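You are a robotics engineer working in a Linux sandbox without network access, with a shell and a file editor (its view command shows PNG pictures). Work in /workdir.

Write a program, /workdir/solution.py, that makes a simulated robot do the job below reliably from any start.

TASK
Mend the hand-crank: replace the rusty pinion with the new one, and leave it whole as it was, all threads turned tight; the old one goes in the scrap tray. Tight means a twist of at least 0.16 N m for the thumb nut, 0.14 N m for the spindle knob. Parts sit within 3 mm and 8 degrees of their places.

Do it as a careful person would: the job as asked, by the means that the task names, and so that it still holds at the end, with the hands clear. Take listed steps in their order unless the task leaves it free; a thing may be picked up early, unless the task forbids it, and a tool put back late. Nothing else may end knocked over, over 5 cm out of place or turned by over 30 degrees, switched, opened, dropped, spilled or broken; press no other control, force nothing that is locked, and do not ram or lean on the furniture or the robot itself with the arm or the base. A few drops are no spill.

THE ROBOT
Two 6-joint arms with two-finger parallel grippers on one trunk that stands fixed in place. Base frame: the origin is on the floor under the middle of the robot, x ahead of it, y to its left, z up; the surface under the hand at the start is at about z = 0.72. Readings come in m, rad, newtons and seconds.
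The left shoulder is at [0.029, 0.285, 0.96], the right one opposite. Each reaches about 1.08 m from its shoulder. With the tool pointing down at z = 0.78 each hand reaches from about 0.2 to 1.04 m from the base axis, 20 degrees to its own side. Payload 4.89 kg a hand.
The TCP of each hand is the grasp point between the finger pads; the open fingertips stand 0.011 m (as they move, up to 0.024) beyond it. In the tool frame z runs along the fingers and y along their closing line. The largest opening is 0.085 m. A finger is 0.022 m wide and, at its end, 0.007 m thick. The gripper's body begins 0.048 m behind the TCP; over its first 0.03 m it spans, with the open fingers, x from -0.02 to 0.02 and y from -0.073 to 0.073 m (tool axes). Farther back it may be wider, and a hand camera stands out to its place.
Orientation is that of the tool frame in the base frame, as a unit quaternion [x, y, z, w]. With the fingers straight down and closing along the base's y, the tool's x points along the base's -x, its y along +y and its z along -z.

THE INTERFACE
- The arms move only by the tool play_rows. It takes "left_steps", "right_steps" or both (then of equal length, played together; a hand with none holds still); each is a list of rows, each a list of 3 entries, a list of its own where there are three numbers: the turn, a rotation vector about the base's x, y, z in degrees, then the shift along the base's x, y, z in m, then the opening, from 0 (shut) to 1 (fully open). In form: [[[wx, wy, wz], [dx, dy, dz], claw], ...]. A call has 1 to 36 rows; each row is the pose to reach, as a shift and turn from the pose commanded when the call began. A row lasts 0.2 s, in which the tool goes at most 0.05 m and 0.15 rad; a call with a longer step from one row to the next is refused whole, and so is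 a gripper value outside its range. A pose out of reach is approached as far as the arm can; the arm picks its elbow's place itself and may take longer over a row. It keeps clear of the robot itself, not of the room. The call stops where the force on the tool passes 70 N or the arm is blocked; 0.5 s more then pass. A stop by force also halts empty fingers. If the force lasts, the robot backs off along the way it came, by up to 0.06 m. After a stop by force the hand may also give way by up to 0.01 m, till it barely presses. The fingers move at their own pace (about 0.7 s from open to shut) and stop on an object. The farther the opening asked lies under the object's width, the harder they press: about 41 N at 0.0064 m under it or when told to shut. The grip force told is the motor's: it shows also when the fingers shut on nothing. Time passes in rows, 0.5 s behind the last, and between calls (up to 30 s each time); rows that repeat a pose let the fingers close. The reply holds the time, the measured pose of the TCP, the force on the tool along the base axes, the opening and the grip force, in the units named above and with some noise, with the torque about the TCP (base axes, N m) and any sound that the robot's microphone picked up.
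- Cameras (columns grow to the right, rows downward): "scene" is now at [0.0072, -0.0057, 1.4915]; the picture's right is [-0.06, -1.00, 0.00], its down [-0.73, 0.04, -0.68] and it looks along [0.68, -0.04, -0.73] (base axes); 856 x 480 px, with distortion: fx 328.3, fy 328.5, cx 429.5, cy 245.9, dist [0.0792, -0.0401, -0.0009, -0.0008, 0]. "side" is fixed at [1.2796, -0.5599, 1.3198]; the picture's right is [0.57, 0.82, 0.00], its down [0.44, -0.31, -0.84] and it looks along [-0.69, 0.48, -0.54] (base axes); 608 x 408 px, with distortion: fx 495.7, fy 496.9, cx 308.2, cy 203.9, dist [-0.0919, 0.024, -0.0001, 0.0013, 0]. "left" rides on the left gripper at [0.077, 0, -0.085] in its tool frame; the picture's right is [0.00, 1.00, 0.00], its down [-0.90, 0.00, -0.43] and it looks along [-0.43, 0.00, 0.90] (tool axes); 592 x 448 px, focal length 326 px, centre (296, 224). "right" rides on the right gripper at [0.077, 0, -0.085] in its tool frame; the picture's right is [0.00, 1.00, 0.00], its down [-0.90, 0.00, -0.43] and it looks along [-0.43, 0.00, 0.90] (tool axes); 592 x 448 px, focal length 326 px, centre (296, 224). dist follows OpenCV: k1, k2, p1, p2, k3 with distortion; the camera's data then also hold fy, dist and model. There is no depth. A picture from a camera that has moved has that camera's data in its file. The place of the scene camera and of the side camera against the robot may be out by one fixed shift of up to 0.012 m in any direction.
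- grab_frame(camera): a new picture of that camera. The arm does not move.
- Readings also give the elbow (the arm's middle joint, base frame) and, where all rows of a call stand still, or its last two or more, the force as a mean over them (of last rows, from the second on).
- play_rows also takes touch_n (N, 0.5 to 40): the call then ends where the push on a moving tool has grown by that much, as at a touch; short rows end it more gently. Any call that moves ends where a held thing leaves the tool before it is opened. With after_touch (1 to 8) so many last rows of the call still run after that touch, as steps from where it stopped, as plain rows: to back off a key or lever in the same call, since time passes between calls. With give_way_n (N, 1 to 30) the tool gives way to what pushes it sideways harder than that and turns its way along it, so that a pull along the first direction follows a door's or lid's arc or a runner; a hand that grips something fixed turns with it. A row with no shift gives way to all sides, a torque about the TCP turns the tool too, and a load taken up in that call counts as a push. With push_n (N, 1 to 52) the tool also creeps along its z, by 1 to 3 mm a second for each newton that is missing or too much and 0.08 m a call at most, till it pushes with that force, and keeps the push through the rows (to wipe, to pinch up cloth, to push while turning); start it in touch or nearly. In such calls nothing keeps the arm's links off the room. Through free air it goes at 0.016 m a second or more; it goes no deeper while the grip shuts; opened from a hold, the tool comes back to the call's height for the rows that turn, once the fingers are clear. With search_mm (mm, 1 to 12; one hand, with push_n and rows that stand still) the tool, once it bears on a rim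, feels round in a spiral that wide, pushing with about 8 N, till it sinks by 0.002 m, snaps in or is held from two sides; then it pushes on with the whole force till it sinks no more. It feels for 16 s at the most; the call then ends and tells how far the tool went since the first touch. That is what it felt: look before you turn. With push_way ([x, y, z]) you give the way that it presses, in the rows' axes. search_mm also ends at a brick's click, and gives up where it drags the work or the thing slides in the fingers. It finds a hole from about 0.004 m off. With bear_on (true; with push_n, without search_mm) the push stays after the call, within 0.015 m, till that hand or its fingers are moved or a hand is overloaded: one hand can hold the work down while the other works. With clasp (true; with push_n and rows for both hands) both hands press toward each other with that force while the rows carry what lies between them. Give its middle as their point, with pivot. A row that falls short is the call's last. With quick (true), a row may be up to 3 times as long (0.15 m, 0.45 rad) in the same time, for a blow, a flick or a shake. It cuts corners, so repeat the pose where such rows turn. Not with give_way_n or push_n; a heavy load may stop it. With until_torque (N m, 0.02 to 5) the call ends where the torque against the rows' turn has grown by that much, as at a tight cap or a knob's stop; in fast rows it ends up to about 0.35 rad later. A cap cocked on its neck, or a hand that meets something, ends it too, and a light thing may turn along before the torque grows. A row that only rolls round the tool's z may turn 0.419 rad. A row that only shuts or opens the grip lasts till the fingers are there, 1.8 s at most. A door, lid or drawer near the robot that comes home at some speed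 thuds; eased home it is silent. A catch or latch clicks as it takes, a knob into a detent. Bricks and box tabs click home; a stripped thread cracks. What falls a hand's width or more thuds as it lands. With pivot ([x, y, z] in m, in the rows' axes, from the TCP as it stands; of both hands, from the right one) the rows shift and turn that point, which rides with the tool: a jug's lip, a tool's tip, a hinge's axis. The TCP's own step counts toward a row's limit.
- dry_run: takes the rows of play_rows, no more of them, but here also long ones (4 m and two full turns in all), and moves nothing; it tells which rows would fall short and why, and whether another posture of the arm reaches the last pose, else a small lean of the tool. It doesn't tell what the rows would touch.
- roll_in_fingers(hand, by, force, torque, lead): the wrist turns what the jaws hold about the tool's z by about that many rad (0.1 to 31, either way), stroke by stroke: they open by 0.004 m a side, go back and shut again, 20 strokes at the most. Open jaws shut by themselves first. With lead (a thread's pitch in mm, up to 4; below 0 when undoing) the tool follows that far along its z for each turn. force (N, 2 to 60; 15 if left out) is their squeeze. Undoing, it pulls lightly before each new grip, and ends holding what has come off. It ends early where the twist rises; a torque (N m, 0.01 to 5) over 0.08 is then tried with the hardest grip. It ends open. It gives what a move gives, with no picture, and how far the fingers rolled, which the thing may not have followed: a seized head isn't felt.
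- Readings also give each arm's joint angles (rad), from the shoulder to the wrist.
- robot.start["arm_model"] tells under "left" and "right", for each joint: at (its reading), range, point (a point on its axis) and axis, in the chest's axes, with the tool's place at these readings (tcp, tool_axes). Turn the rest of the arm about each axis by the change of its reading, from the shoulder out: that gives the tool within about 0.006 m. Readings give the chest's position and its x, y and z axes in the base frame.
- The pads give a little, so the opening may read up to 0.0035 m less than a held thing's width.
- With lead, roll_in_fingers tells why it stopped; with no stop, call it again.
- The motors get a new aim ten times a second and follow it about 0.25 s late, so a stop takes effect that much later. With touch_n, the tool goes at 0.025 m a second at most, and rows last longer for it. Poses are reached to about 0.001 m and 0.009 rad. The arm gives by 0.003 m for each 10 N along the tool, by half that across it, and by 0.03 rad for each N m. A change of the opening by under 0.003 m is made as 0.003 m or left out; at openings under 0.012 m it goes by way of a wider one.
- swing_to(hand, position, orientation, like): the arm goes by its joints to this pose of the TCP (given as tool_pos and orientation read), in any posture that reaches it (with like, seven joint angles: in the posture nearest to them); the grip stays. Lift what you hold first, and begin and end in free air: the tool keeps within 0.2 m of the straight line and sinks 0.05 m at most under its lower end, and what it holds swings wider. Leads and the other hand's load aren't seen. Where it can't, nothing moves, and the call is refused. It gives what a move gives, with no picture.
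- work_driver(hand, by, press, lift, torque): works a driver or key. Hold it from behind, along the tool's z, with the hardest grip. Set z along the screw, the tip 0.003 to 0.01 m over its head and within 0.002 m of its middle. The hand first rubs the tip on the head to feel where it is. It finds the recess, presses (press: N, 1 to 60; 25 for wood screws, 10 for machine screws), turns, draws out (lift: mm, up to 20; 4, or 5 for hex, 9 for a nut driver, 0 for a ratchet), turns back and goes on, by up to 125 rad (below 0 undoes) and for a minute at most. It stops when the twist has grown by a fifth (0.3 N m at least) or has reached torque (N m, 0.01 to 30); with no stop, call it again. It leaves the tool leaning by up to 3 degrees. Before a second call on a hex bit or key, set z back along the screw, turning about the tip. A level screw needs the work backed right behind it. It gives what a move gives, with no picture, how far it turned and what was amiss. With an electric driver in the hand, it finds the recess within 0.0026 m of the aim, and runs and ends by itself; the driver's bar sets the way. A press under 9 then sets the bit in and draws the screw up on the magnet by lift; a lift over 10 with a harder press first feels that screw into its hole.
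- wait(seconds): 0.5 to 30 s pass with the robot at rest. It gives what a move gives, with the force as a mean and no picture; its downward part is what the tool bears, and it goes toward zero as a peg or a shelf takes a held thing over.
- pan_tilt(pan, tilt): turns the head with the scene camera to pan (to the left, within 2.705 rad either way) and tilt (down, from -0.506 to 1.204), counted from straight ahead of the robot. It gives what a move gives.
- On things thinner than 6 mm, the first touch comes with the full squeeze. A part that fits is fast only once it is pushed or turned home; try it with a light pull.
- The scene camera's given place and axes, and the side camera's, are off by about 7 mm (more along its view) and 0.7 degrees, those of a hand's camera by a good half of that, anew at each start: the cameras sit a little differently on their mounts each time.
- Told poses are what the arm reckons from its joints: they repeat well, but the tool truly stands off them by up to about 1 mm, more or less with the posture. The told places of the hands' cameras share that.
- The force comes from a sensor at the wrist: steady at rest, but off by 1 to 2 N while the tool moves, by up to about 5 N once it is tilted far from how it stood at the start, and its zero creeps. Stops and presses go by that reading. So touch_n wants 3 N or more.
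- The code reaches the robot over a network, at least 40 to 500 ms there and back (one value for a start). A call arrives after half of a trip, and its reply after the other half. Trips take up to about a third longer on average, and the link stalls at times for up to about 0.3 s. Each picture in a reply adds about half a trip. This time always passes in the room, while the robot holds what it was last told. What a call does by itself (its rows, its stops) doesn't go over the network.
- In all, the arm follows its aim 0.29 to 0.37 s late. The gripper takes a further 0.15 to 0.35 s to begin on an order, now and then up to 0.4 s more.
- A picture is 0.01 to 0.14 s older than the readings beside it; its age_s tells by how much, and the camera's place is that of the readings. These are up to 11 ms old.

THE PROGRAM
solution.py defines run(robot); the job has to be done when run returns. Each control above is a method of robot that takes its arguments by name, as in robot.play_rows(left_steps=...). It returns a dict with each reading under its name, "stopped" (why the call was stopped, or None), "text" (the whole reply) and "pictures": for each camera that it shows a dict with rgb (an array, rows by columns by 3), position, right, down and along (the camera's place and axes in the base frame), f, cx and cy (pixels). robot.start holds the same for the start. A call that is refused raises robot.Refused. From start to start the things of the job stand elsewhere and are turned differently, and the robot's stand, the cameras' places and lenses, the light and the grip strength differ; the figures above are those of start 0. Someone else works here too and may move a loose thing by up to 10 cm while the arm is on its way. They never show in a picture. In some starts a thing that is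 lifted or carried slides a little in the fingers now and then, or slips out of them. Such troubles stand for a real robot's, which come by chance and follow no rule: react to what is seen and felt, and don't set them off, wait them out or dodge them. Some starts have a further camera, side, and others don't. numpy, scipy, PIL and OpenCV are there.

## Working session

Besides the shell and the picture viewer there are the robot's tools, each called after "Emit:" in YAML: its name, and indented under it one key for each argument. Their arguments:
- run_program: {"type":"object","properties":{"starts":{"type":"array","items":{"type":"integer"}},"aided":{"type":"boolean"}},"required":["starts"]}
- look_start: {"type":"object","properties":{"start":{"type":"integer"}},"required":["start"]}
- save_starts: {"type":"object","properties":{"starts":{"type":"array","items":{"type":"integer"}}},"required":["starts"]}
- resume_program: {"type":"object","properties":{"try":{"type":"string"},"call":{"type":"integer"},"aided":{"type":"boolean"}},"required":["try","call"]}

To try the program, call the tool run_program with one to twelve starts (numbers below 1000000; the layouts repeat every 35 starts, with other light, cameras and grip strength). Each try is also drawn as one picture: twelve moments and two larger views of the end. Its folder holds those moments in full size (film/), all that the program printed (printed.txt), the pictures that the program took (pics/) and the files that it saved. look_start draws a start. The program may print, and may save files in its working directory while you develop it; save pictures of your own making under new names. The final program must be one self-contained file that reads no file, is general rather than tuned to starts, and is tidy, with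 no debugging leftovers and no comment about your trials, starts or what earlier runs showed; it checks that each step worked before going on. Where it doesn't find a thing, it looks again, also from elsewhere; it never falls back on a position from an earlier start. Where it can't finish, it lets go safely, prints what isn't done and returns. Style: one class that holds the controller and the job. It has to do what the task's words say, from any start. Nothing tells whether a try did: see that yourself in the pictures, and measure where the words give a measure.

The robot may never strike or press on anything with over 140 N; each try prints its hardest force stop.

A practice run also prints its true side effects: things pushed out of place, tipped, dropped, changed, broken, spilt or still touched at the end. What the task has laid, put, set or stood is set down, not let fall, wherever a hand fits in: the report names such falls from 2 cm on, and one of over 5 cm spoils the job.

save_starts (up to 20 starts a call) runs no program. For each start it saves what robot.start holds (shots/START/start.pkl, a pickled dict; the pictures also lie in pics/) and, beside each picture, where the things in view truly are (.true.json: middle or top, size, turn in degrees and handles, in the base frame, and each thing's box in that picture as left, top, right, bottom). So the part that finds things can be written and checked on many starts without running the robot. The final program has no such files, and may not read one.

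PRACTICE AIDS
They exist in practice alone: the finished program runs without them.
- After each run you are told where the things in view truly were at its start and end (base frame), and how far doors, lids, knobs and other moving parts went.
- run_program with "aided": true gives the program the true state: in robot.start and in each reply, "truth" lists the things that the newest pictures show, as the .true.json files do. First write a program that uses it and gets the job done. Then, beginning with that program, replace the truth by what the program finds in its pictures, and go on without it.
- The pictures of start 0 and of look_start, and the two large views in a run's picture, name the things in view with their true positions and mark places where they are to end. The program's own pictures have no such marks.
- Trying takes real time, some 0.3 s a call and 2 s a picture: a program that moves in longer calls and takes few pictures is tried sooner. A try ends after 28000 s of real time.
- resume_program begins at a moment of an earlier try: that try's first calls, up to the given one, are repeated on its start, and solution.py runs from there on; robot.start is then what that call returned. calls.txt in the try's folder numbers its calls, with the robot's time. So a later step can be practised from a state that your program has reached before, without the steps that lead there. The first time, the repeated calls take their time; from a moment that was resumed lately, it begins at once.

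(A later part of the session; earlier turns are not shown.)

View /workdir/runs/031_start130/film.png

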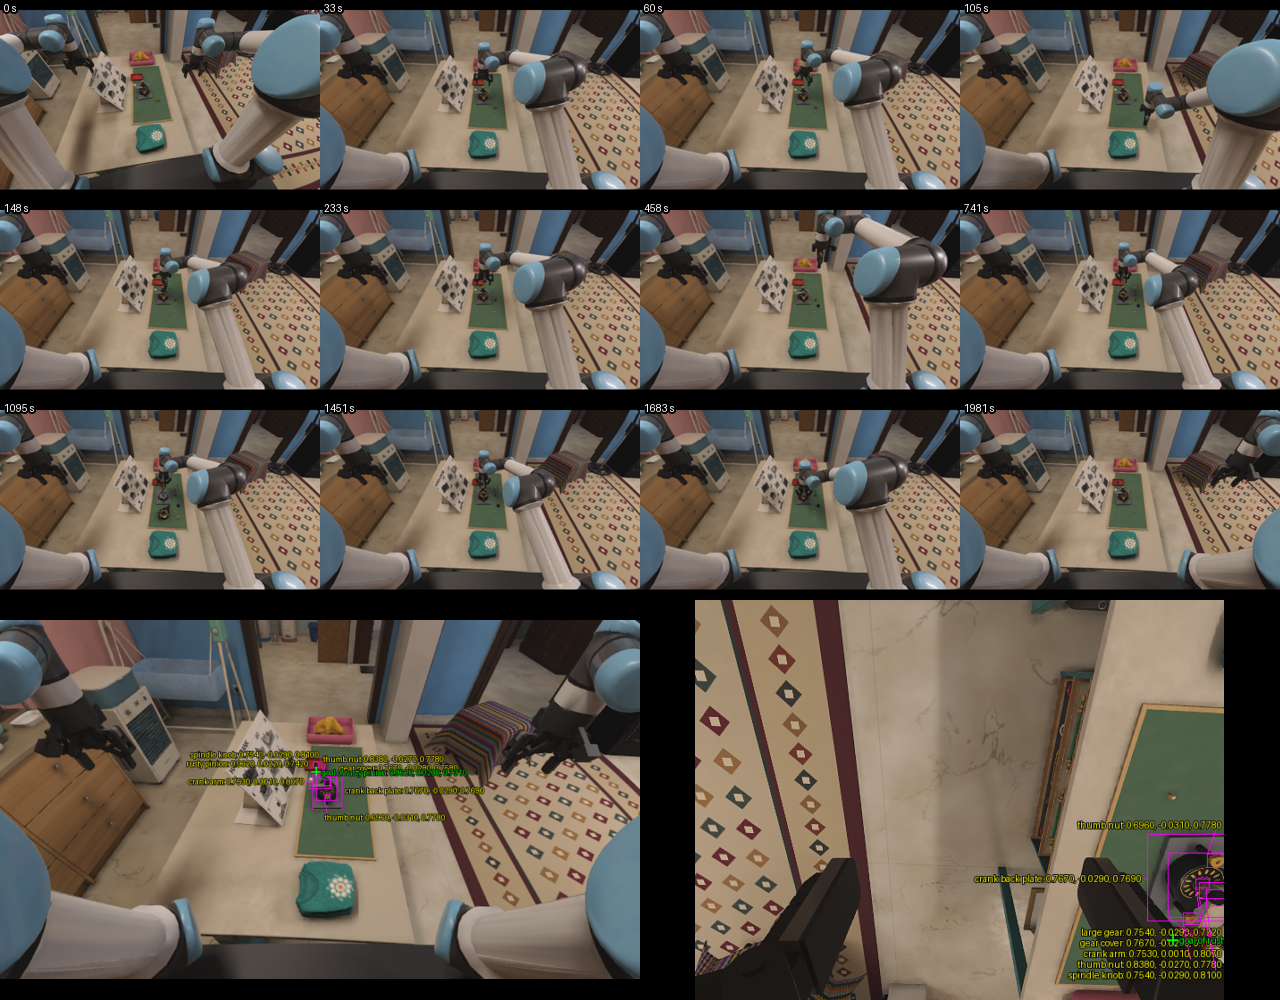

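```bash
cd /workdir; ls runs/031_start130/pics | tail -30; ls runs/031_start130/film; tail -75 runs/031_start130/calls.txt | tr '\n' ';'
```

```text
479_right.json
479_right.png
482_right.json
482_right.png
490_right.json
490_right.png
496_right.json
496_right.png
512_right.json
512_right.png
519_right.json
519_right.png
522_right.json
522_right.png
530_right.json
530_right.png
535_right.json
535_right.png
546_right.json
546_right.png
549_right.json
549_right.png
552_right.json
552_right.png
561_right.json
561_right.png
566_right.json
566_right.png
581_right.json
581_right.png
00_0s.png
01_33s.png
02_60s.png
03_105s.png
04_148s.png
05_233s.png
06_458s.png
07_741s.png
08_1095s.png
09_1451s.png
10_1683s.png
11_1981s.png
461 1689.6 s wait;462 1689.8 s grab_frame;463 1692.2 s play_rows;464 1699.6 s play_rows;465 1701.5 s play_rows;466 1703.5 s play_rows;467 1706.8 s play_rows;468 1708.2 s wait;469 1708.4 s grab_frame;470 1713.1 s play_rows;471 1714.6 s wait;472 1714.7 s grab_frame;473 1716.7 s play_rows;474 1717.8 s play_rows;475 1720.6 s play_rows;476 1721.7 s wait;477 1723.1 s play_rows;478 1724.4 s play_rows;479 1725.9 s wait;480 1726.1 s grab_frame;481 1727.5 s play_rows;482 1729.5 s play_rows;483 1732.7 s play_rows;484 1734.1 s wait;485 1734.3 s grab_frame;486 1737.7 s play_rows;487 1738.9 s wait;488 1740.3 s play_rows;489 1743.3 s play_rows;490 1744.2 s play_rows;491 1747.8 s play_rows;492 1749.6 s play_rows;493 1751.5 s play_rows;494 1753.3 s play_rows;495 1754.7 s wait;496 1754.9 s grab_frame;497 1757.4 s play_rows;498 1758.9 s wait;499 1759.0 s grab_frame;500 1763.6 s play_rows;501 1765.1 s wait;502 1765.3 s grab_frame;503 1767.1 s play_rows;504 1768.3 s play_rows;505 1771.2 s play_rows;506 1772.4 s wait;507 1773.8 s play_rows;508 1775.1 s play_rows;509 1776.6 s wait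;510 1776.8 s grab_frame;511 1778.2 s play_rows;512 1780.2 s play_rows;513 1783.2 s play_rows;514 1784.6 s wait;515 1784.8 s grab_frame;516 1787.7 s play_rows;517 1788.8 s wait;518 1790.2 s play_rows;519 1792.2 s play_rows;520 1856.6 s roll_in_fingers;521 1857.6 s play_rows;522 1920.0 s roll_in_fingers;523 1921.0 s play_rows;524 1956.2 s roll_in_fingers;525 1957.5 s play_rows;526 1959.5 s play_rows;527 1960.8 s play_rows;528 1962.3 s wait;529 1962.5 s grab_frame;530 1965.0 s play_rows;531 1971.7 s play_rows;532 1973.7 s play_rows;533 1975.4 s play_rows;534 1977.4 s play_rows;535 1980.9 s play_rows;
```

```bash
cd /workdir && sed -n 520,900p solution.py
```

```text
# ---- The robot ----

OUTWARD = {'left': 1, 'right': -1}
ARM_LENGTH, WRIST, WRIST_BACK, WRIST_ASIDE = 0.817, 0.242, 0.100, 0.134
LINK_RADIUS, LINK_MARGIN = 0.055, 0.028
CAMERA = np.array([-0.077, 0.0, 0.085])
WIDE_OPEN = 0.085
PARK = np.array([0.45, 0.48, 1.12])
TABLE_HEIGHT, BOARD_HEIGHT = 0.72, 0.007
HOVER, RAKE, SIDESTEP = 0.045, 0.02, 0.006
TURN_STEP = 0.5
FEELING_ROUND = ((0, 0, 0), (0, 0, 0), (1, 0, 0), (0, 1, 0), (-1, 0, 0), (0, -1, 0), (0, 0, 1), (0, 0, -1),
                 (1, 1, 0), (-1, 1, 0), (-1, -1, 0), (1, -1, 0), (0, 0, 2), (0, 0, -2), (0, 0, 0))
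TRIES = 15
CRAMPED = 'the hand has no room or reach there'


class CrankMender:
    """Sees the crank and its parts, moves one arm among them and does the repair.

    A step that goes wrong raises RuntimeError and is begun again from what can then be seen."""

    def __init__(self, robot):
        self.robot = robot
        self.state = robot.start
        self.side = 'right'
        chest = np.array(robot.start['chest position'])
        self.shoulder = {side: chest + robot.start['arm_model'][side]['point'][0] for side in OUTWARD}
        self.opening = {side: WIDE_OPEN for side in OUTWARD}
        self.mount = {}         # how each camera truly sits, against its told place
        self.board = shift(z=TABLE_HEIGHT + BOARD_HEIGHT)
        self.leaflet = (0, BOARD_SIZE[1] + 0.045)
        self.surroundings = np.zeros((0, 3))
        self.lookout = {}       # where the crank and the tray were last seen from
        self.before = None      # the board as it looked before the current step
        self.at = {}            # loose things, in the base frame
        self.mounted = {}       # parts on the crank, in the plate's frame
        self.lost = {}          # parts that have to be found again, and where they last were
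        self.held = None
        self.in_hand = np.eye(4)
        self.held_width = 0.0
        self.refuge = None      # a free spot for the part that the current step handles
        self.failed = []        # hand poses that did not work out
        self.trouble = None     # what went wrong in the current step

    # ---- What is known ----

    def reading(self, name):
        return self.state[f'{self.side}_{name}']

    @property
    def hand(self):
        """The working hand's pose, with z up the tool and the camera on the -x side."""
        pose = shift(*self.reading('tool_pos'))
        pose[:3, :3] = Rotation.from_quat(self.reading('orientation')).as_matrix()
        return pose @ turn(y=180)

    @property
    def other_side(self):
        return 'left' if self.side == 'right' else 'right'

    @property
    def felt(self):
        return self.board[2, 3]

    def pose_of(self, name):
        if name == self.held:
            return self.hand @ self.in_hand
        return self.at['plate'] @ self.mounted[name] if name in self.mounted else self.at[name]

    def forget(self, name):
        for places in (self.at, self.mounted, self.lost):
            places.pop(name, None)
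        self.held = None if self.held == name else self.held

    def note(self, name, pose):
        """Count a part as lying at a pose: on the crank if that is on its pin, else loose."""
        self.forget(name)
        on_plate = inv(self.at['plate']) @ pose
        off = inv(PARTS[name].seat) @ on_plate
        if norm(off[:2, 3]) < 0.004 and off[2, 3] > -0.004 and tilt_of(off) < 25:
            self.mounted[name] = on_plate
        else:
            self.at[name] = pose

    def lose(self, name, why):
        place = apply(self.pose_of(name), PARTS[name].middle)
        self.forget(name)
        self.lost[name] = place
        raise RuntimeError(f'the {name} {why}')

    def things(self, *without):
        """All known things that are not in the hand, as one shape in the base frame."""
        return join(moved(self.board, BOARD), *[moved(self.pose_of(name), SHAPES[name])
                                                for name in (*self.at, *self.mounted) if name not in without])

    def points_of_things(self, *without):
        """The edge points of the known things, less those of the board they lie on."""
        return self.things(*without)[0][len(BOARD[0]):, 0]

    def crank(self):
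        return join(PLATE, *[moved(seat, SHAPES[name]) for name, seat in self.mounted.items()])

    def on_crank(self, name):
        """The shape of one piece of the crank, with the other pieces in its way."""
        others = self.things(name, *(set(self.at) - {'plate'}))
        return SHAPES[name][0], SHAPES[name][1] + moved(inv(self.pose_of(name)), others)[1]

    # ---- Choosing poses ----

    def posture(self, hand, side=None):
        """The arm's heading, its wrist's roll, its spare reach and the middles of its outer links."""
        side = side or self.side
        wrist = apply(hand, WRIST * UP)
        way = wrist - self.shoulder[side]
        heading = np.arctan2(way[1], way[0]) + OUTWARD[side] * np.arcsin(WRIST_ASIDE / max(norm(way[:2]), 0.2))
        left = np.array([-np.sin(heading), np.cos(heading), 0])
        link = np.cross(left, hand[:3, 2])
        knuckle = wrist - WRIST_BACK * link / norm(link)
        cuff = knuckle + OUTWARD[side] * WRIST_ASIDE * left
        back = self.shoulder[side] - cuff
        links = [wrist, *np.linspace(knuckle, cuff + OUTWARD[side] * 0.02 * left, 5),
                 cuff + 0.1 * back, cuff + 0.2 * back]
        return SimpleNamespace(heading=np.degrees(heading), spare=ARM_LENGTH - norm(back), links=np.array(links),
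                               roll=np.degrees(np.arctan2(-link @ hand[:3, 1], link @ hand[:3, 0])))

    def strain(self, hand, gap, obstacles):
        """0 for a pose that suits the arm, more as room or reach get short, infinite where they fail."""
        arm = self.posture(hand)
        spare = min(arm.spare, self.posture(shift(z=HOVER) @ hand).spare)
        if spare < 0.006 or abs(arm.roll) > 165:
            return np.inf
        tip = -tip_length(gap)
        finger = np.array([(-0.006, 0.004, 0.005, 0.005), (0.006, 0.004, 0.005, 0.005), (0, 0.006, 0.022, 0.011),
                           (0, 0.012, 0.055, 0.020)]) + (0, gap / 2, tip, 0)
        balls = np.vstack([finger, finger * (1, -1, 1, 1), (0, 0, 0.088, 0.04), (0, 0, 0.16, 0.045), (*CAMERA, 0.03)])
        middles = np.vstack([apply(hand, balls[:, :3]), arm.links])
        radii = np.r_[balls[:, 3], [LINK_RADIUS] * len(arm.links)]
        to_things, to_surroundings = (tree.query(middles)[0] for tree in obstacles)
        to_things = np.minimum(to_things, np.where(radii > 0.015, middles[:, 2] - self.felt, 1))
        room = np.min(np.minimum(to_things - LINK_MARGIN * (radii == LINK_RADIUS), to_surroundings) - radii)
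        if room < 0:
            return np.inf
        tried = sum(4 * (other[:3, 1] @ hand[:3, 1]) ** 2 + (other[:3, 2] @ hand[:3, 2] > 0.94)
                    for other in self.failed if norm((hand - other)[:3, 3]) < 0.025)
        return 0.3 * (arm.roll / 180) ** 2 + max(1 - spare / 0.025, 0) + max(1 - room / 0.012, 0) + tried

    def obstacles(self, *without):
        """The points of the known things, and those of the surroundings, which have a margin of their own."""
        return [KDTree(np.vstack([points, -UP])) for points in (self.points_of_things(*without), self.surroundings)]

    def choose(self, options, gap, *without):
        """Of (cost, hand pose) options, the pose whose cost and strain add up to the least."""
        obstacles = self.obstacles(*without)
        return cheapest(options, lambda hand: self.strain(hand, gap, obstacles))

    def within_reach(self, hand, spare=0.005):
        """A hand pose drawn towards the shoulder as far as the arm needs."""
        arm = self.posture(hand)
        return shift(*apply(turn(z=arm.heading), (min(arm.spare - spare, 0), 0, 0))) @ hand

    # ---- Moving ----

    def call(self, control, **arguments):
        """Use a control and tell why it stopped, if it did."""
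        self.state = getattr(self.robot, control)(**arguments)
        stopped = self.state['stopped'] or ''
        if self.held and ('left the tool' in stopped or self.reading('finger_gap') < 0.006):
            self.lose(self.held, 'has slipped out of the fingers')
        return stopped

    def play(self, rows, **options):
        claw = min(self.opening[self.side] / WIDE_OPEN, 1)
        steps = [[list(map(float, spin)), list(map(float, way)), float(claw)] for spin, way in rows]
        return self.call('play_rows', **{f'{self.side}_steps': steps}, **options)

    def set_gap(self, gap):
        self.opening[self.side] = gap
        self.play([(np.zeros(3), np.zeros(3))])

    def rows_to(self, goal, step):
        """The straight way to a pose, in whole steps of the arm's, bent where it would lead out of reach.

        The wrist turns the way that stays in its range. Of a long turn only the first part is told."""
        start = self.hand
        first, last = self.posture(start), self.posture(goal)
        swing = last.heading - first.heading + wrap(yaw_of(goal) - last.heading) - wrap(yaw_of(start) - first.heading)
        tip = np.round(turn_of(goal @ turn(z=-swing) @ inv(start)) / TURN_STEP) * TURN_STEP
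        swing, way = round(swing / TURN_STEP) * TURN_STEP, np.round((goal - start)[:3, 3] / MM) * MM
        count = int(max(norm(way) / step, (abs(swing) + norm(tip)) / 8)) + 1
        shares = np.arange(1, count + 1) / count
        rows = []
        for share in shares[shares * abs(swing) < 160][:32]:
            pose = turn(*share * tip) @ start @ turn(z=share * swing)
            pose[:3, 3] = start[:3, 3] + share * way
            if share < 1:
                pose = self.within_reach(pose, min(first.spare, last.spare, 0.012) - 0.002)
            rows.append((turn_of(pose @ inv(start)), (pose - start)[:3, 3]))
        return rows, len(rows) == count

    def glide(self, goal, step=0.04, rest=0, **options):
        """Move straight to a pose; with options that may stop the move, tell whether they did."""
        for _ in range(5):
            rows, whole = self.rows_to(goal, step)
            stopped = self.play(rows + rows[-1:] * rest, **options)
            if stopped and not options:
                raise RuntimeError(f'the arm was stopped: {stopped}')
            if stopped or whole:
                return stopped
        raise RuntimeError('the arm does not get where it is sent')

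    def settle(self, goal):
        """Come to rest and take out what error is left."""
        self.call('wait', seconds=0.5)
        self.glide(goal, 0.004, rest=2)

    def feel(self, goal, step=0.0012, beyond=0.0):
        """Go down to a pose until something is touched; tell how far above the pose that was."""
        short = np.inf
        for force in (4, 6, 7, 8):
            stopped = self.glide(shift(z=-beyond) @ goal, step, touch_n=force)
            before, short = short, self.hand[2, 3] - goal[2, 3]
            if not stopped or 'blocked' in stopped or short < 0.0015 or before - short < MM:
                break
            self.glide(shift(z=0.003) @ self.hand)
        return short

    def droop(self):
        """How much lower than thought the held part may hang, going by how far the fingers have closed since."""
        return np.clip(4 * (self.held_width - self.reading('finger_gap') - MM), 0, 0.06) if self.held else 0.0

    def load(self):
        """The points of the held part and of the fingertips, now and once they have let go, in the hand's frame."""
        gap = self.reading('finger_gap')
        tips = np.vstack([fingertips(gap), fingertips(open_round(gap))])
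        return np.vstack([tips, apply(self.in_hand, PARTS[self.held].points)]) if self.held else tips

    def travel(self, goal):
        """Rise clear of what lies on the way, cross over and come down to a pose in free air."""
        start, load = self.hand, self.load()
        points = self.things()[0][:, 0]
        path = KDTree(np.linspace(start[:2, 3], goal[:2, 3], 40))
        below = points[path.query(points[:, :2])[0] < norm(load[:, :2], axis=1).max() + 0.025, 2]
        lowest = min((load @ pose[2, :3]).min() for pose in (start, goal))
        tip = np.radians(max(tilt_of(start), tilt_of(goal)))
        lowest_link = WRIST * np.cos(tip) - WRIST_BACK * np.sin(tip) - LINK_RADIUS - LINK_MARGIN
        height = max(below.max(initial=self.felt + 0.018) + 0.012 - lowest, points[:, 2].max() - lowest_link)
        above, across = (self.within_reach(shift(z=height - pose[2, 3]) @ pose) if pose[2, 3] < height else pose
                         for pose in (start, goal))
        for stage in (above, above, across, goal):
            stage = shift(z=self.droop()) @ stage
            if not np.allclose(start, stage):
                self.glide(stage, 0.015 if self.held else 0.04)
            if norm((self.hand - stage)[:3, 3]) > 0.01:
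                raise RuntimeError('the arm does not get where it is sent')
            start = stage

    def rise(self, height=HOVER):
        self.glide(shift(z=height) @ self.hand, 0.008)

    def park(self):
        """Take the arm up and out to its own side."""
        self.glide(shift(z=max(PARK[2] - self.hand[2, 3], 0)) @ self.hand)
        self.glide(shift(*PARK * (1, OUTWARD[self.side], 1)))

    # ---- Looking ----

    def picture(self, camera=None):
        camera = camera or self.side
        self.call('wait', seconds=0.8)
        shot = self.robot.grab_frame(camera=camera)['pictures'][camera]
        screens = moved(self.hand, fingers(self.reading('finger_gap')))[1]
        return make_view(shot, self.mount.get(camera, np.eye(4)), screens)

    def look_round(self, point, ways, slant):
        """Pictures of a point from those of the (turn, lean, distance) ways that the arm can manage."""
        self.opening[self.side] = WIDE_OPEN
        heading, views = self.posture(shift(*point)).heading, []
        for yaw, tip, distance in ways:
            options = [(abs(aside) / 30 + back * 20 + over / 10 + higher * 20,
                        shift(z=higher) @ shift(*point) @ turn(z=heading) @ shift(-back) @ turn(y=-over)
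                        @ turn(z=yaw + aside) @ turn(y=-tip) @ shift(*apply(turn(y=-slant), distance * UP) - CAMERA))
                       for back, over in ((0, 0), (0.02, 0), (0.04, 0), (0.04, 6), (0.04, 12), (0.04, 20), (0.05, 30))
                       for aside in (-20, 0, 20) for higher in (0, 0.04)]
            try:
                hand = self.choose(options, WIDE_OPEN)
            except RuntimeError:
                continue
            self.travel(hand)
            views.append(self.picture())
        return views

    def find_board(self):
        """The felt board, as the head camera shows it."""
        for pan, tilt in ((0, 0.8), (0.4, 0.9), (-0.4, 0.9), (0, 1.1), (0, 0.5)):
            self.call('pan_tilt', pan=pan, tilt=tilt)
            view = self.picture('scene')
            ground = shift(0.8, 0, self.felt)
            cells = apply(ground, lattice(0.6, 0.01))
            pixels, shown = project(view, cells)
            green = greenness(sample(view.lab, pixels)[0]) * shown
            middles = cells[green > 0.5 * np.percentile(green, 95)] - ground[:3, 3]
            near_green = KDTree(middles).query(cells - ground[:3, 3], 250)[0][:, -1] < 0.15
            if near_green.any():
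                board, quality = locate([view], BOARD, [ground @ turn(z=yaw) for yaw in range(-135, 45, 3)],
                                        cells[near_green] - ground[:3, 3], 0.01, (9, 9, 9, 1, 1, 3))
                if quality > SURE:
                    self.board = shift(*board[:2, 3], self.felt) @ turn(z=yaw_of(board))
                    return self.map_surroundings(view, 0.15)
        raise RuntimeError('the felt board is nowhere to be seen')

    def true_up_board(self, view):
        """Better the places of the board and of its surroundings from an overview."""
        poses = [self.board @ turn(z=yaw) for yaw in np.arange(-3, 3.1, 0.5)]
        self.board = locate([view], BOARD, poses, lattice(0.04, 0.003), 0.003, FLAT)[0]
        self.map_surroundings(view, 0.016)

    def overview(self, point, nearer=0.0):
        """A picture of the board's whole width at a point, from as nearly straight above as the arm reaches."""
        self.opening[self.side] = WIDE_OPEN
        below = self.board @ shift(np.clip(apply(inv(self.board), point)[0], -0.25, 0.25), -0.055 - nearer)
        options = [(abs(tip) / 10, below @ turn(y=tip) @ shift(z=0.33) @ turn(z=90)) for tip in range(-44, 45, 2)]
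        self.travel(self.choose(options, WIDE_OPEN))
        return self.picture()

    def spot(self, name, view):
        """Where on the board an overview has the tray or the crank's plate, and its match."""
        offsets = lattice(BOARD_SIZE[0], 0.01)
        offsets = offsets[np.abs(offsets[:, 1]) < BOARD_SIZE[1]] @ self.board[:3, :3].T
        yaws = range(-90, 270 if name == 'plate' and 'cover' in self.mounted else 90, 10)
        shape, last = self.crank() if name == 'plate' else TRAY, self.at.get(name, self.board)
        poses = [shift(*self.board[:3, 3]) @ turn(z=yaw_of(last) + yaw) for yaw in yaws]
        views = [behind(view, self.things('plate', 'tray', *self.mounted))]
        return max(locate(views, shape, poses, offsets, 0.01, FLAT),
                   locate(views, shape, [last], lattice(0.004, 0.004), 0.004, FLAT), key=lambda entry: entry[1])

    def find_large(self, name):
        """Find the tray or the crank's plate, looking from other places if need be; tell its overview."""
        for along in (0, 0.15, -0.15, 0.3, -0.3):
            point = self.lookout.get(name, self.board[:3, 3]) + along * self.board[:3, 0]
            view = self.overview(point)
            pose, quality = self.spot(name, view)
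            if quality > SURE and norm(pose[:3, 3] - point) > 0.02:
                point = pose[:3, 3]
                view = self.overview(point)
                pose, quality = self.spot(name, view)
            if quality > (SURE if name == 'plate' and 'cover' not in self.mounted else CERTAIN):
                self.at[name], self.lookout[name] = pose, point
                return view
        raise RuntimeError(f'the {name} is nowhere to be seen')

    def map_surroundings(self, view, doubt):
        """Note what the arm must stay off: the leaflet's slope behind the board and whatever lies beyond its ends."""
        poses = [self.board @ shift(*self.leaflet) @ turn(z=yaw) for yaw in range(-12, 13, 3)]
        offsets = lattice(doubt, 0.008)
        offsets = offsets[offsets[:, 1] + self.leaflet[1] > BOARD_SIZE[1] + 0.022] @ self.board[:3, :3].T
        leaflet = locate([view], LEAFLET, poses, offsets, 0.008, FLAT, 0.6)[0]
        self.leaflet = (inv(self.board) @ leaflet)[:2, 3]
        sheet = np.mgrid[-0.23:0.24:0.02, 0:0.33:0.02, 0.015:0.016].reshape(3, -1).T
        ends = np.mgrid[BOARD_SIZE[0] + 0.03:0.6:0.02, -0.2:0.21:0.02, 0.09:0.1].reshape(3, -1).T
        self.surroundings = np.vstack([apply(leaflet @ LEAFLET_SHEET, sheet), apply(self.board, ends),
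                                       apply(self.board @ turn(z=180), ends)])

    def calibrate(self):
        """Find how the hand's camera truly sits, from pictures of the crank taken all round it."""
        crank, plate = self.crank(), self.at['plate']
        ways = ((150, 0, 0.23), (75, 0, 0.23), (40, 22, 0.23), (0, 0, 0.3), (-40, 22, 0.23), (-150, 0, 0.23),
                (-75, 0, 0.23))
        views = self.look_round(apply(plate, 0.023 * UP), ways, 15)
        sightings = [(view, *locate([view], crank, [plate], lattice(0.03, 0.003, (-0.01, 0, 0.01)), 0.003,
                                    (5, 5, 8, 1, 1, 3))) for view in views]
        sightings = [(view, inv(view.camera) @ pose) for view, pose, quality in sightings if quality > SURE]
        if len(sightings) < 5:
            raise RuntimeError(CRAMPED if len(views) < 5 else 'the crank is not where it was')
        points = crank[0][::40, 0]

        def changed(numbers):
            return (shift(*numbers[:3] * MM) @ turn(*numbers[3:6]),
                    plate @ shift(*numbers[6:9] * MM) @ turn(z=numbers[9]))

        def misses(numbers):
```

```bash
cd /workdir && sed -n 900,1260p solution.py
```

```text
        def misses(numbers):
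            mount, pose = changed(numbers)
            return np.ravel([apply(inv(view.camera @ mount) @ pose, points) - apply(seen, points)
                             for view, seen in sightings]) / MM

        solution = least_squares(misses, np.zeros(10))
        if np.std(solution.fun) > 0.8:
            raise RuntimeError('the pictures of the crank disagree')
        mount, plate = changed(solution.x)
        views = [view for view, _ in sightings]
        told = views[0].camera
        for view in views:
            view.camera = view.camera @ mount
        self.at['plate'] = fit(views, crank, plate, (5, 5, 3, 0, 0, 3), (3, 3, 2, 2, 2, 2), (5, 5, 5, 1, 1, 1))
        self.mount[self.side] = inv(told) @ views[0].camera
        self.board[2, 3] = self.at['plate'][2, 3]

    def past_load(self, view):
        return behind(view, moved(self.pose_of(self.held), SHAPES[self.held])) if self.held else view

    def follow_crank(self, view):
        """Make sure of the plate's place from a close picture."""
        views = [self.past_load(view)]
        pose, quality = locate(views, self.crank(), [self.at['plate']], lattice(0.006, 0.002), 0.002, FLAT, 0.015)
        if quality < SURE:
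            raise RuntimeError('the crank is not where it was')
        self.at['plate'] = pose
        self.at['plate'] = fit(views, self.on_crank('plate'), pose, (1, 1, 0, 0, 0, 1), (2, 2, 2))

    def follow_mounted(self, views, name, play, turns=(0,), heights=(0.0,)):
        """Measure how a part sits on the crank; tell its match."""
        poses = [self.pose_of(name) @ turn(z=yaw) for yaw in turns]
        pose, quality = locate(views, self.on_crank(name), poses, column(heights), 0.001, play)
        if quality > SURE:
            self.mounted[name] = inv(self.at['plate']) @ pose
        return quality

    def follow_loose(self, name):
        """Make sure of a loose part's place from a close picture."""
        piece, view = PARTS[name], self.picture()
        turns = (-10, 0, 10) if piece.keyed else (0,)
        pose, quality = locate([view], piece.shape, [self.at[name] @ turn(z=yaw) for yaw in turns],
                               lattice(0.0045, 0.0015), 0.0015, (3, 3, 0, 0, 0, 5 * piece.keyed))
        if quality < SURE * piece.contrast:
            self.lose(name, 'is not where it was')
        self.at[name] = pose

    def has_colour(self, views, name, pose):
        """Whether what is seen at a pose has the colour of the part: its hue, or the knob's black."""
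        piece = PARTS[name]
        points = apply(pose, (piece.points + piece.middle) / 2)
        colours = np.vstack([sample(view.lab, project(view, points)[0])[0] for view in views])
        if name == 'knob':
            lab = np.vstack([view.lab[::4, ::4] for view in views])
            felt = lab[greenness(lab) >= min(np.percentile(greenness(lab), 90), 0.15)]
            return np.median(colours[:, 0]) + 16 < 0.65 * (np.median(felt[:, 0]) + 16)
        light, red, yellow = colours.mean(0)
        return not piece.hue or (np.hypot(red, yellow) > 0.15 * (light + 16)
                                 and piece.hue[0] < np.degrees(np.arctan2(yellow, red)) < piece.hue[1])

    def off_board(self, points):
        """How far outside the board's outline points are; below zero within it."""
        return (np.abs(apply(inv(self.board), points)[..., :2]) - BOARD_SIZE).max(-1)

    def likelihood(self, name, pose):
        """1 for a pose in which a part bears on the felt, the table or a known thing; less if it floats or is sunk."""
        points = apply(pose, PARTS[name].points)
        heights = points[:, 2] - self.felt + BOARD_HEIGHT * (self.off_board(points) > -0.002)
        firm = self.things(*(set(self.at) & set(PARTS)))
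        gap = min(heights.min(), clearance(points, firm[1]), max(clearance(points, self.things()[1]), 0))
        return np.interp(gap / MM, (-5, -3, -1.5, 2.5, 3.5), (0.3, 0.7, 1, 1, 0.7))

    def changes(self, view):
        """Where an overview differs from the one taken before the current step."""
        if self.before is None or not np.allclose(view.camera, self.before.camera, atol=0.015):
            return np.zeros(view.lab.shape[:2], bool)
        places = cast_all(view, self.felt + 0.03)
        pixels = project(self.before, places.reshape(-1, 3))[0].reshape(*places.shape[:2], 2)
        was, now = (cv2.GaussianBlur(lab, (0, 0), 2) for lab in (sample(self.before.lab, pixels), view.lab))
        return norm(now - was, axis=2) > 7

    def strange(self, view):
        """Where a picture shows neither felt nor table."""
        light, off = view.lab[..., :1] + 16, self.off_board(cast_all(view, self.felt))
        tone = np.dstack([np.log(light) / 0.5, view.lab[..., 1:] / light / 0.14])
        felt, table = (norm(tone - np.median(tone[where], 0), axis=2) < 1
                       for where in (off < 0, abs(off - 0.025) < 0.02))
        return ~felt & ~(table & (off > -0.01))

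    def clues(self, view, depth):
        """Lines of sight to what has changed, or lies about unexplained: on each, where a part's middle may be."""
        eye, solids, lines = view.camera[:3, 3], self.things()[1], []
        for mask, anywhere in ((self.changes(view), True), (self.strange(view), False)):
            for pixel in blobs(mask)[:, None]:
                ray = np.vstack([cast(view, pixel, self.felt + height) for height in np.arange(-0.002, 0.13, 0.003)])
                lowest = hidden(ray, eye, solids, 0 if anywhere else 0.004).sum()
                line = ray[lowest:lowest + round(depth / 0.003)]
                if len(line) and (anywhere or not lowest) and project(view, line)[1][0]:
                    in_the_open = KDTree(self.surroundings[:, :2]).query(ray[:, :2])[0].min() > 0.015
                    if self.off_board(line[0]) < ((0.3 if anywhere else 0.2) if in_the_open else 0.05):
                        lines.append(line)
        return lines

    def inspect(self, name, line):
        """Look closely round a line of places for a part, however it lies; tell its pose and match."""
        piece = PARTS[name]
        small = piece.sides == 8
        reach, step, distance = (0.012, 0.002, 0.16) if small else (0.045, 0.005, 0.21)
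        views = self.look_round(line.mean(0), [(yaw, 0, distance) for yaw in (100, 0, -100)], 26)
        views = [behind(view, self.things()) for view in views]
        places = (line[::1 if small else 2, None] + lattice(reach, step)).reshape(-1, 3)
        best = None, 0
        for turns in ways_to_lie(piece) if len(views) > 1 else ():
            pose, quality = discover(views, piece.shape, piece.middle, turns, places, step, 1 if small else PETALS)
            if piece.shape is NUT and match(views, COLLAR, pose @ NUT_OVER, 0.3) > 0.28:
                pose = pose @ NUT_OVER
            quality *= self.likelihood(name, pose) / piece.contrast
            if quality > best[1] + 0.03 and self.has_colour(views, name, pose):
                best = pose, quality
            if best[1] > 0.6 and not small:
                break
        return best

    def find(self, name, view):
        """Find a lost part, beginning with an overview: wherever there is a clue, on its pin, or where it last was."""
        piece, last = PARTS[name], self.lost[name]
        on_pin = apply(self.at['plate'] @ piece.seat, piece.middle + column(np.arange(0, 1.7 * piece.entry, 0.0025)))
        depth = 0.018 if piece.sides == 8 else 0.066
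        plumb = column(np.arange(0, 0.2, 0.003)) + (*last[:2], self.felt)
        below = plumb[~hidden(plumb, last + UP, self.things()[1], 0)][:round(depth / 0.003)]
        best, visited = (None, SURE), [-UP]
        for along, nearer in ((0, 0), (-0.2, 0), (0.2, 0), (0, 0.15)):
            view = self.overview(last + along * self.board[:3, 0], nearer) if along or nearer else view
            lines = sorted(self.clues(view, depth), key=lambda line: norm((line[0] - last)[:2])
                           + (not self.has_colour([view], name, shift(*line[:6].mean(0) - piece.middle))))
            for line in lines[:5] + [on_pin, below]:
                if best[1] < CERTAIN and norm(visited - line[0], axis=1).min() > 0.008:
                    visited.append(line[0])
                    best = max(best, self.inspect(name, line), key=lambda entry: entry[1])
            if best[1] >= CERTAIN:
                break
        if best[0] is None:
            raise RuntimeError(f'the {name} is nowhere to be seen')
        self.note(name, best[0])

    def in_tray(self, view):
        """Whether something of a pinion's size covers the tray's red floor."""
        floor = np.mgrid[-0.048:0.049:0.002, -0.036:0.037:0.002, 0.016:0.017]
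        pixels, shown = project(view, apply(self.at['tray'], floor.reshape(3, -1).T))
        red = sample(view.lab, pixels)[0, :, 1]
        rusty = shown & (red > 0) & (red < 0.65 * np.median(red[shown]))
        return ndimage.uniform_filter(rusty.reshape(floor.shape[1:3]) * 1.0, 9, mode='constant').max() > 0.65

    def free_spot(self, name, view):
        """A pose for a part on free felt near the crank, with room kept for the larger parts."""
        cell = 0.005
        grid = np.mgrid[-BOARD_SIZE[0]:BOARD_SIZE[0]:cell, -BOARD_SIZE[1]:BOARD_SIZE[1]:cell, 0:1][..., 0]
        cells = apply(self.board, grid.reshape(3, -1).T)
        pixels, shown = project(view, cells)
        green = sample(ndimage.minimum_filter(cv2.GaussianBlur(greenness(view.lab), (0, 0), 1), 3), pixels)[0]
        free = shown & (green > 0.45 * np.percentile(green[shown], 70))
        if name in self.at and abs(self.at[name][2, 3] - self.felt) < 0.003:
            free |= hidden(cells, view.camera[:3, 3], moved(self.at[name], SHAPES[name])[1], 0.007)
        free &= ~hidden(cells, view.camera[:3, 3], self.things(name)[1], 0)
        spots = cells.reshape(*grid.shape[1:], 3)[::2, ::2].reshape(-1, 3)
        waiting = [other for other in ('cover', 'crank arm')
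                   if other in self.mounted and 'new pinion' not in self.mounted]
        for other in waiting + [name]:
            piece = PARTS[other]
            gap = open_round(piece.width)
            room = ndimage.distance_transform_edt(np.pad(free.reshape(grid.shape[1:]), 1))[1:-1, 1:-1] * cell
            tips = apply(piece.grip, [(0, gap / 2 + 0.008, 0), (0, -gap / 2 - 0.008, 0)])
            outline = np.vstack([piece.shape[0][::12, 0], tips])
            options = []
            for yaw in yaw_of(self.board) + np.arange(0, 360, 30):
                places = apply(inv(self.board), spots[:, None] + apply(turn(z=yaw), outline))
                margin = ndimage.map_coordinates(room, ((places[..., :2] + BOARD_SIZE) / cell).T, order=1).min(0)
                cost = 3 * norm(spots - self.at['plate'][:3, 3], axis=1) + 3 * np.maximum(1 - margin / 0.032, 0)
                options += [(cost[i], shift(*spots[i]) @ turn(z=yaw) @ piece.grip)
                            for i in np.flatnonzero(margin > 0.009)]
            spot = self.choose(options, gap, other) @ inv(piece.grip)
            if other == name:
                return spot
            taken = KDTree(apply(spot, outline)[:, :2])
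            free = free & (taken.query(cells[:, :2])[0] > 0.01)


    # ---- Handling parts ----

    def proper_grasps(self, name):
        """The hand's poses on a part as it now lies, each with a cost."""
        piece, pose = PARTS[name], self.pose_of(name)
        return [(1, pose @ piece.grip @ turn(z=180)),
                *((0, pose @ turn(z=360 * i / piece.sides) @ piece.grip) for i in range(piece.sides))]

    def grip_on(self, name):
        """The best of the proper ways to hold a part, in the part's frame."""
        return inv(self.pose_of(name)) @ self.choose(self.proper_grasps(name), open_round(PARTS[name].width), name)

    def pinches_on(self, name):
        """All ways to take hold of a fallen part: (cost, (hand pose, width, opening))."""
        piece, pose = PARTS[name], self.at[name]
        ground = apply(pose, piece.points)[:, 2].min()
        for (cost, hand), higher in product(self.proper_grasps(name), (0, 0.002)):
            if tilt_of(hand) < 51:
                yield cost + 250 * higher - 0.5, (hand @ shift(z=higher), piece.width, open_round(piece.width))
        level = level_frame(pose[:3, 2])
        for rank, (middle, width, axis) in enumerate(piece.pinches):
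            middle, width = apply(pose, np.array(middle) * MM), width * MM
            ways = [(level @ turn(y=spin))[:3, 0] for spin in range(0, 180, 15)] if axis is None else [pose[:3, axis]]
            frames = [shift(*middle) @ level_frame(way) for way in ways if abs(way[2]) < 0.6]
            for frame, tip, aside, depth in product(frames, range(-50, 51, 10), (-9, -5, 0, 5, 9), (8, 3)):
                hand = frame @ turn(y=tip) @ shift(aside * MM, 0, tip_length(width) - depth * MM)
                lift = max(ground + 0.0015 - apply(hand, fingertips(open_round(width)))[:, 2].min(), 0)
                if lift < 0.007:
                    cost = (tilt_of(inv(hand) @ pose) / 25 + min(rank, 1) + 2 * (axis == 2) + abs(frame[2, 1])
                            + abs(aside + tip / 10) / 8 + (abs(aside) > 5) + (8 - depth) / 6 + 5 * piece.heavy)
                    for way_round, play in product((0, 180), (12, 6)):
                        grasp = shift(z=lift) @ hand @ turn(z=way_round)
                        yield cost + (12 - play) / 8, (grasp, width, width + play * MM)

    def rakes_on(self, name):
        """Ways to set the shut fingertips on a small part and draw it along the hand's x, told as pinches are."""
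        points = apply(self.at[name], PARTS[name].points)
        top = points[points[:, 2] > points[:, 2].max() - MM].mean(0)
        for yaw, x, y in product(range(0, 360, 15), (0, 5, 8), (-4, 0, 4)) if PARTS[name].sides == 8 else ():
            yield 9 + (x + abs(y)) / 12, (shift(*top) @ turn(z=yaw) @ shift(x * MM, y * MM, tip_length(0) + MM), 0, 0)

    def best_pinch(self, name):
        """The way to get at a fallen part that leaves room for the fingers, and for the part to come away."""
        obstacles, (edges, solids) = self.obstacles(name), self.things(name)
        own = apply(self.at[name], PARTS[name].points)
        near = np.vstack([edges[norm(edges[:, 0] - own.mean(0), axis=1) < 0.15, 0], -UP])

        def surcharge(option):
            hand, _, gap = option
            jaws = moved(hand, fingers(gap))[1]
            if (clearance(own, jaws) < 0 or clearance(near, jaws) < 0.0008
                    or clearance(apply(hand, fingertips(gap)), solids) < 0):
                return np.inf
            if gap:
                way_out = 0.02 * hand[:3, 2] + column(np.arange(0, 0.07, 0.006))
            else:
                way_out = 0.003 * UP + np.linspace(0.005, RAKE, 4)[:, None] * hand[:3, 0]
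            catches = clearance((own[::5, None] + way_out).reshape(-1, 3), solids) < 0
            return 2 * catches + sum(self.strain(hand @ shift(x), gap, obstacles) for x in {0, 0 if gap else RAKE})

        return cheapest([*self.pinches_on(name), *self.rakes_on(name)], surcharge)

    def way_to_room(self, name, hand, gap):
        """How far a hand has to slide a part for there to be room for its proper grip."""
        obstacles, own = self.obstacles(name), apply(self.at[name], PARTS[name].points[::4])
        grasps = [grasp for _, grasp in self.proper_grasps(name) if tilt_of(grasp) < 51]

        def surcharge(way):
            strain = min((self.strain(shift(*way) @ grasp, WIDE_OPEN, obstacles) for grasp in grasps), default=np.inf)
            if np.isinf(strain) or self.off_board(own + way).max() > max(self.off_board(own).max(), 0):
                return np.inf
            bumps = obstacles[0].query(own[:, None] + np.linspace(way / 8, way, 8))[0].min(0) < 0.003
            return strain + bumps.sum() + self.strain(shift(*way) @ hand, gap, obstacles)

        return cheapest([(15 * norm(way), way) for way in lattice(0.14, 0.007) if norm(way) > 0.01], surcharge)

    def sidestep(self, name, gap):
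        """The way to where a part is narrower, if it leaves the open fingers too little play."""
        return self.pose_of(name)[:3, 0] * SIDESTEP if name and gap == WIDE_OPEN else np.zeros(3)

    def reach_for(self, name, grasp, gap):
        """Bring the open fingers down round a part, or down aside of it and then round it."""
        self.set_gap(gap)
        aside = self.sidestep(name, gap)
        beside = shift(*aside) @ grasp
        self.glide(beside @ shift(z=0.03), 0.01)
        if self.feel(beside, 0.003) > 0.003:
            self.failed.append(grasp)
            raise RuntimeError('something is in the way of the fingers')
        self.settle(beside)
        if aside.any():
            self.glide(grasp, 0.0006, touch_n=5)

    def hold(self, name, pose, width):
        """Shut the fingers on a part that is at a pose."""
        self.set_gap(0)
        if abs(self.reading('finger_gap') - width) > 0.0045:
            self.failed.append(self.hand)
            self.lose(name, 'is not between the fingers')
        self.forget(name)
        self.held, self.in_hand, self.held_width = name, inv(self.hand) @ pose, self.reading('finger_gap')

    def release(self):
        """Open the fingers and draw them back along the tool."""
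        gap = open_round(self.reading('finger_gap'))
        aside = self.sidestep(self.held, gap)
        if self.held:
            self.note(self.held, self.pose_of(self.held))
        self.set_gap(gap)
        if aside.any():
            self.glide(shift(*aside) @ self.hand, 0.002)
        self.glide(self.hand @ shift(z=HOVER), 0.008)
        self.set_gap(WIDE_OPEN)

    def roll(self, name, way, torque):
        """Turn a threaded part by some strokes, on (way 1) or off (way -1); tell why that stopped."""
        stopped = self.call('roll_in_fingers', hand=self.side, by=25 * way, lead=PARTS[name].pitch * way, force=22,
                            torque=torque)
        self.opening[self.side] = self.reading('finger_gap')
        if 'nothing' in stopped or 'left the tool' in stopped:
            self.lose(name, 'is no longer between the fingers')
        return stopped

    def unscrew(self, name):
        """Undo a threaded part and keep hold of it."""
        piece = PARTS[name]
        top = apply(self.at['plate'] @ piece.seat @ piece.grip, piece.entry * UP)
        for _ in range(6):
            nearly_off = self.hand[2, 3] > top[2] - 0.002
            if 'come off' in self.roll(name, -1, BREAK_LOOSE):
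                return self.hold(name, self.hand @ inv(piece.grip) @ shift(z=-0.0015), piece.width)
            self.glide(shift(*top[:2], min(self.hand[2, 3], top[2])) @ turn(z=yaw_of(self.hand)))
            if nearly_off:
                return self.hold(name, self.hand @ inv(piece.grip), piece.width)
        self.lose(name, 'has not come off its thread')

    def tighten(self, name):
        """Run a threaded part down until the twist has risen to what is tight."""
        piece = PARTS[name]
        home = self.at['plate'] @ piece.seat @ piece.grip
        for _ in range(6):
            before = self.hand[2, 3]
            if 'torque' in self.roll(name, 1, TIGHT):
                return
            height = max(before - 2.6 * piece.pitch * MM, home[2, 3])
            self.glide(shift(*home[:2, 3], height) @ turn(z=yaw_of(self.hand)))
        self.lose(name, 'has not come tight')

    def reach_on_crank(self, name):
        """Look once more from close by and bring the fingers round a part on its pin."""
        piece, grip = PARTS[name], self.grip_on(name)
        self.travel(shift(z=HOVER + piece.entry) @ self.pose_of(name) @ grip)
        view = self.picture()
        self.follow_crank(view)
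        if name == 'crank arm':
            self.follow_mounted([view], name, (0.5, 0.5, 1, 6, 2, 5), range(-30, 31, 5))
        self.reach_for(name, self.pose_of(name) @ grip, open_round(piece.width))

    def take_from_crank(self, name):
        """Undo a part if it is threaded, and lift it off its pin."""
        piece = PARTS[name]
        self.reach_on_crank(name)
        pose, seat = self.pose_of(name), self.at['plate'] @ piece.seat
        if piece.pitch:
            self.unscrew(name)
        else:
            self.hold(name, pose, piece.width)
            self.glide(shift(*seat[:2, 3], pose[2, 3] + 0.002) @ turn(z=yaw_of(pose)) @ inv(self.in_hand), 0.002)
        self.draw_out(shift(z=max(seat[2, 3] + piece.entry - self.pose_of(name)[2, 3], 0) + 0.005) @ self.hand)

    def draw_out(self, *goals):
        """Bring the held part through some hand poses, and back if it catches on something."""
        start = self.hand
        for goal in goals:
```

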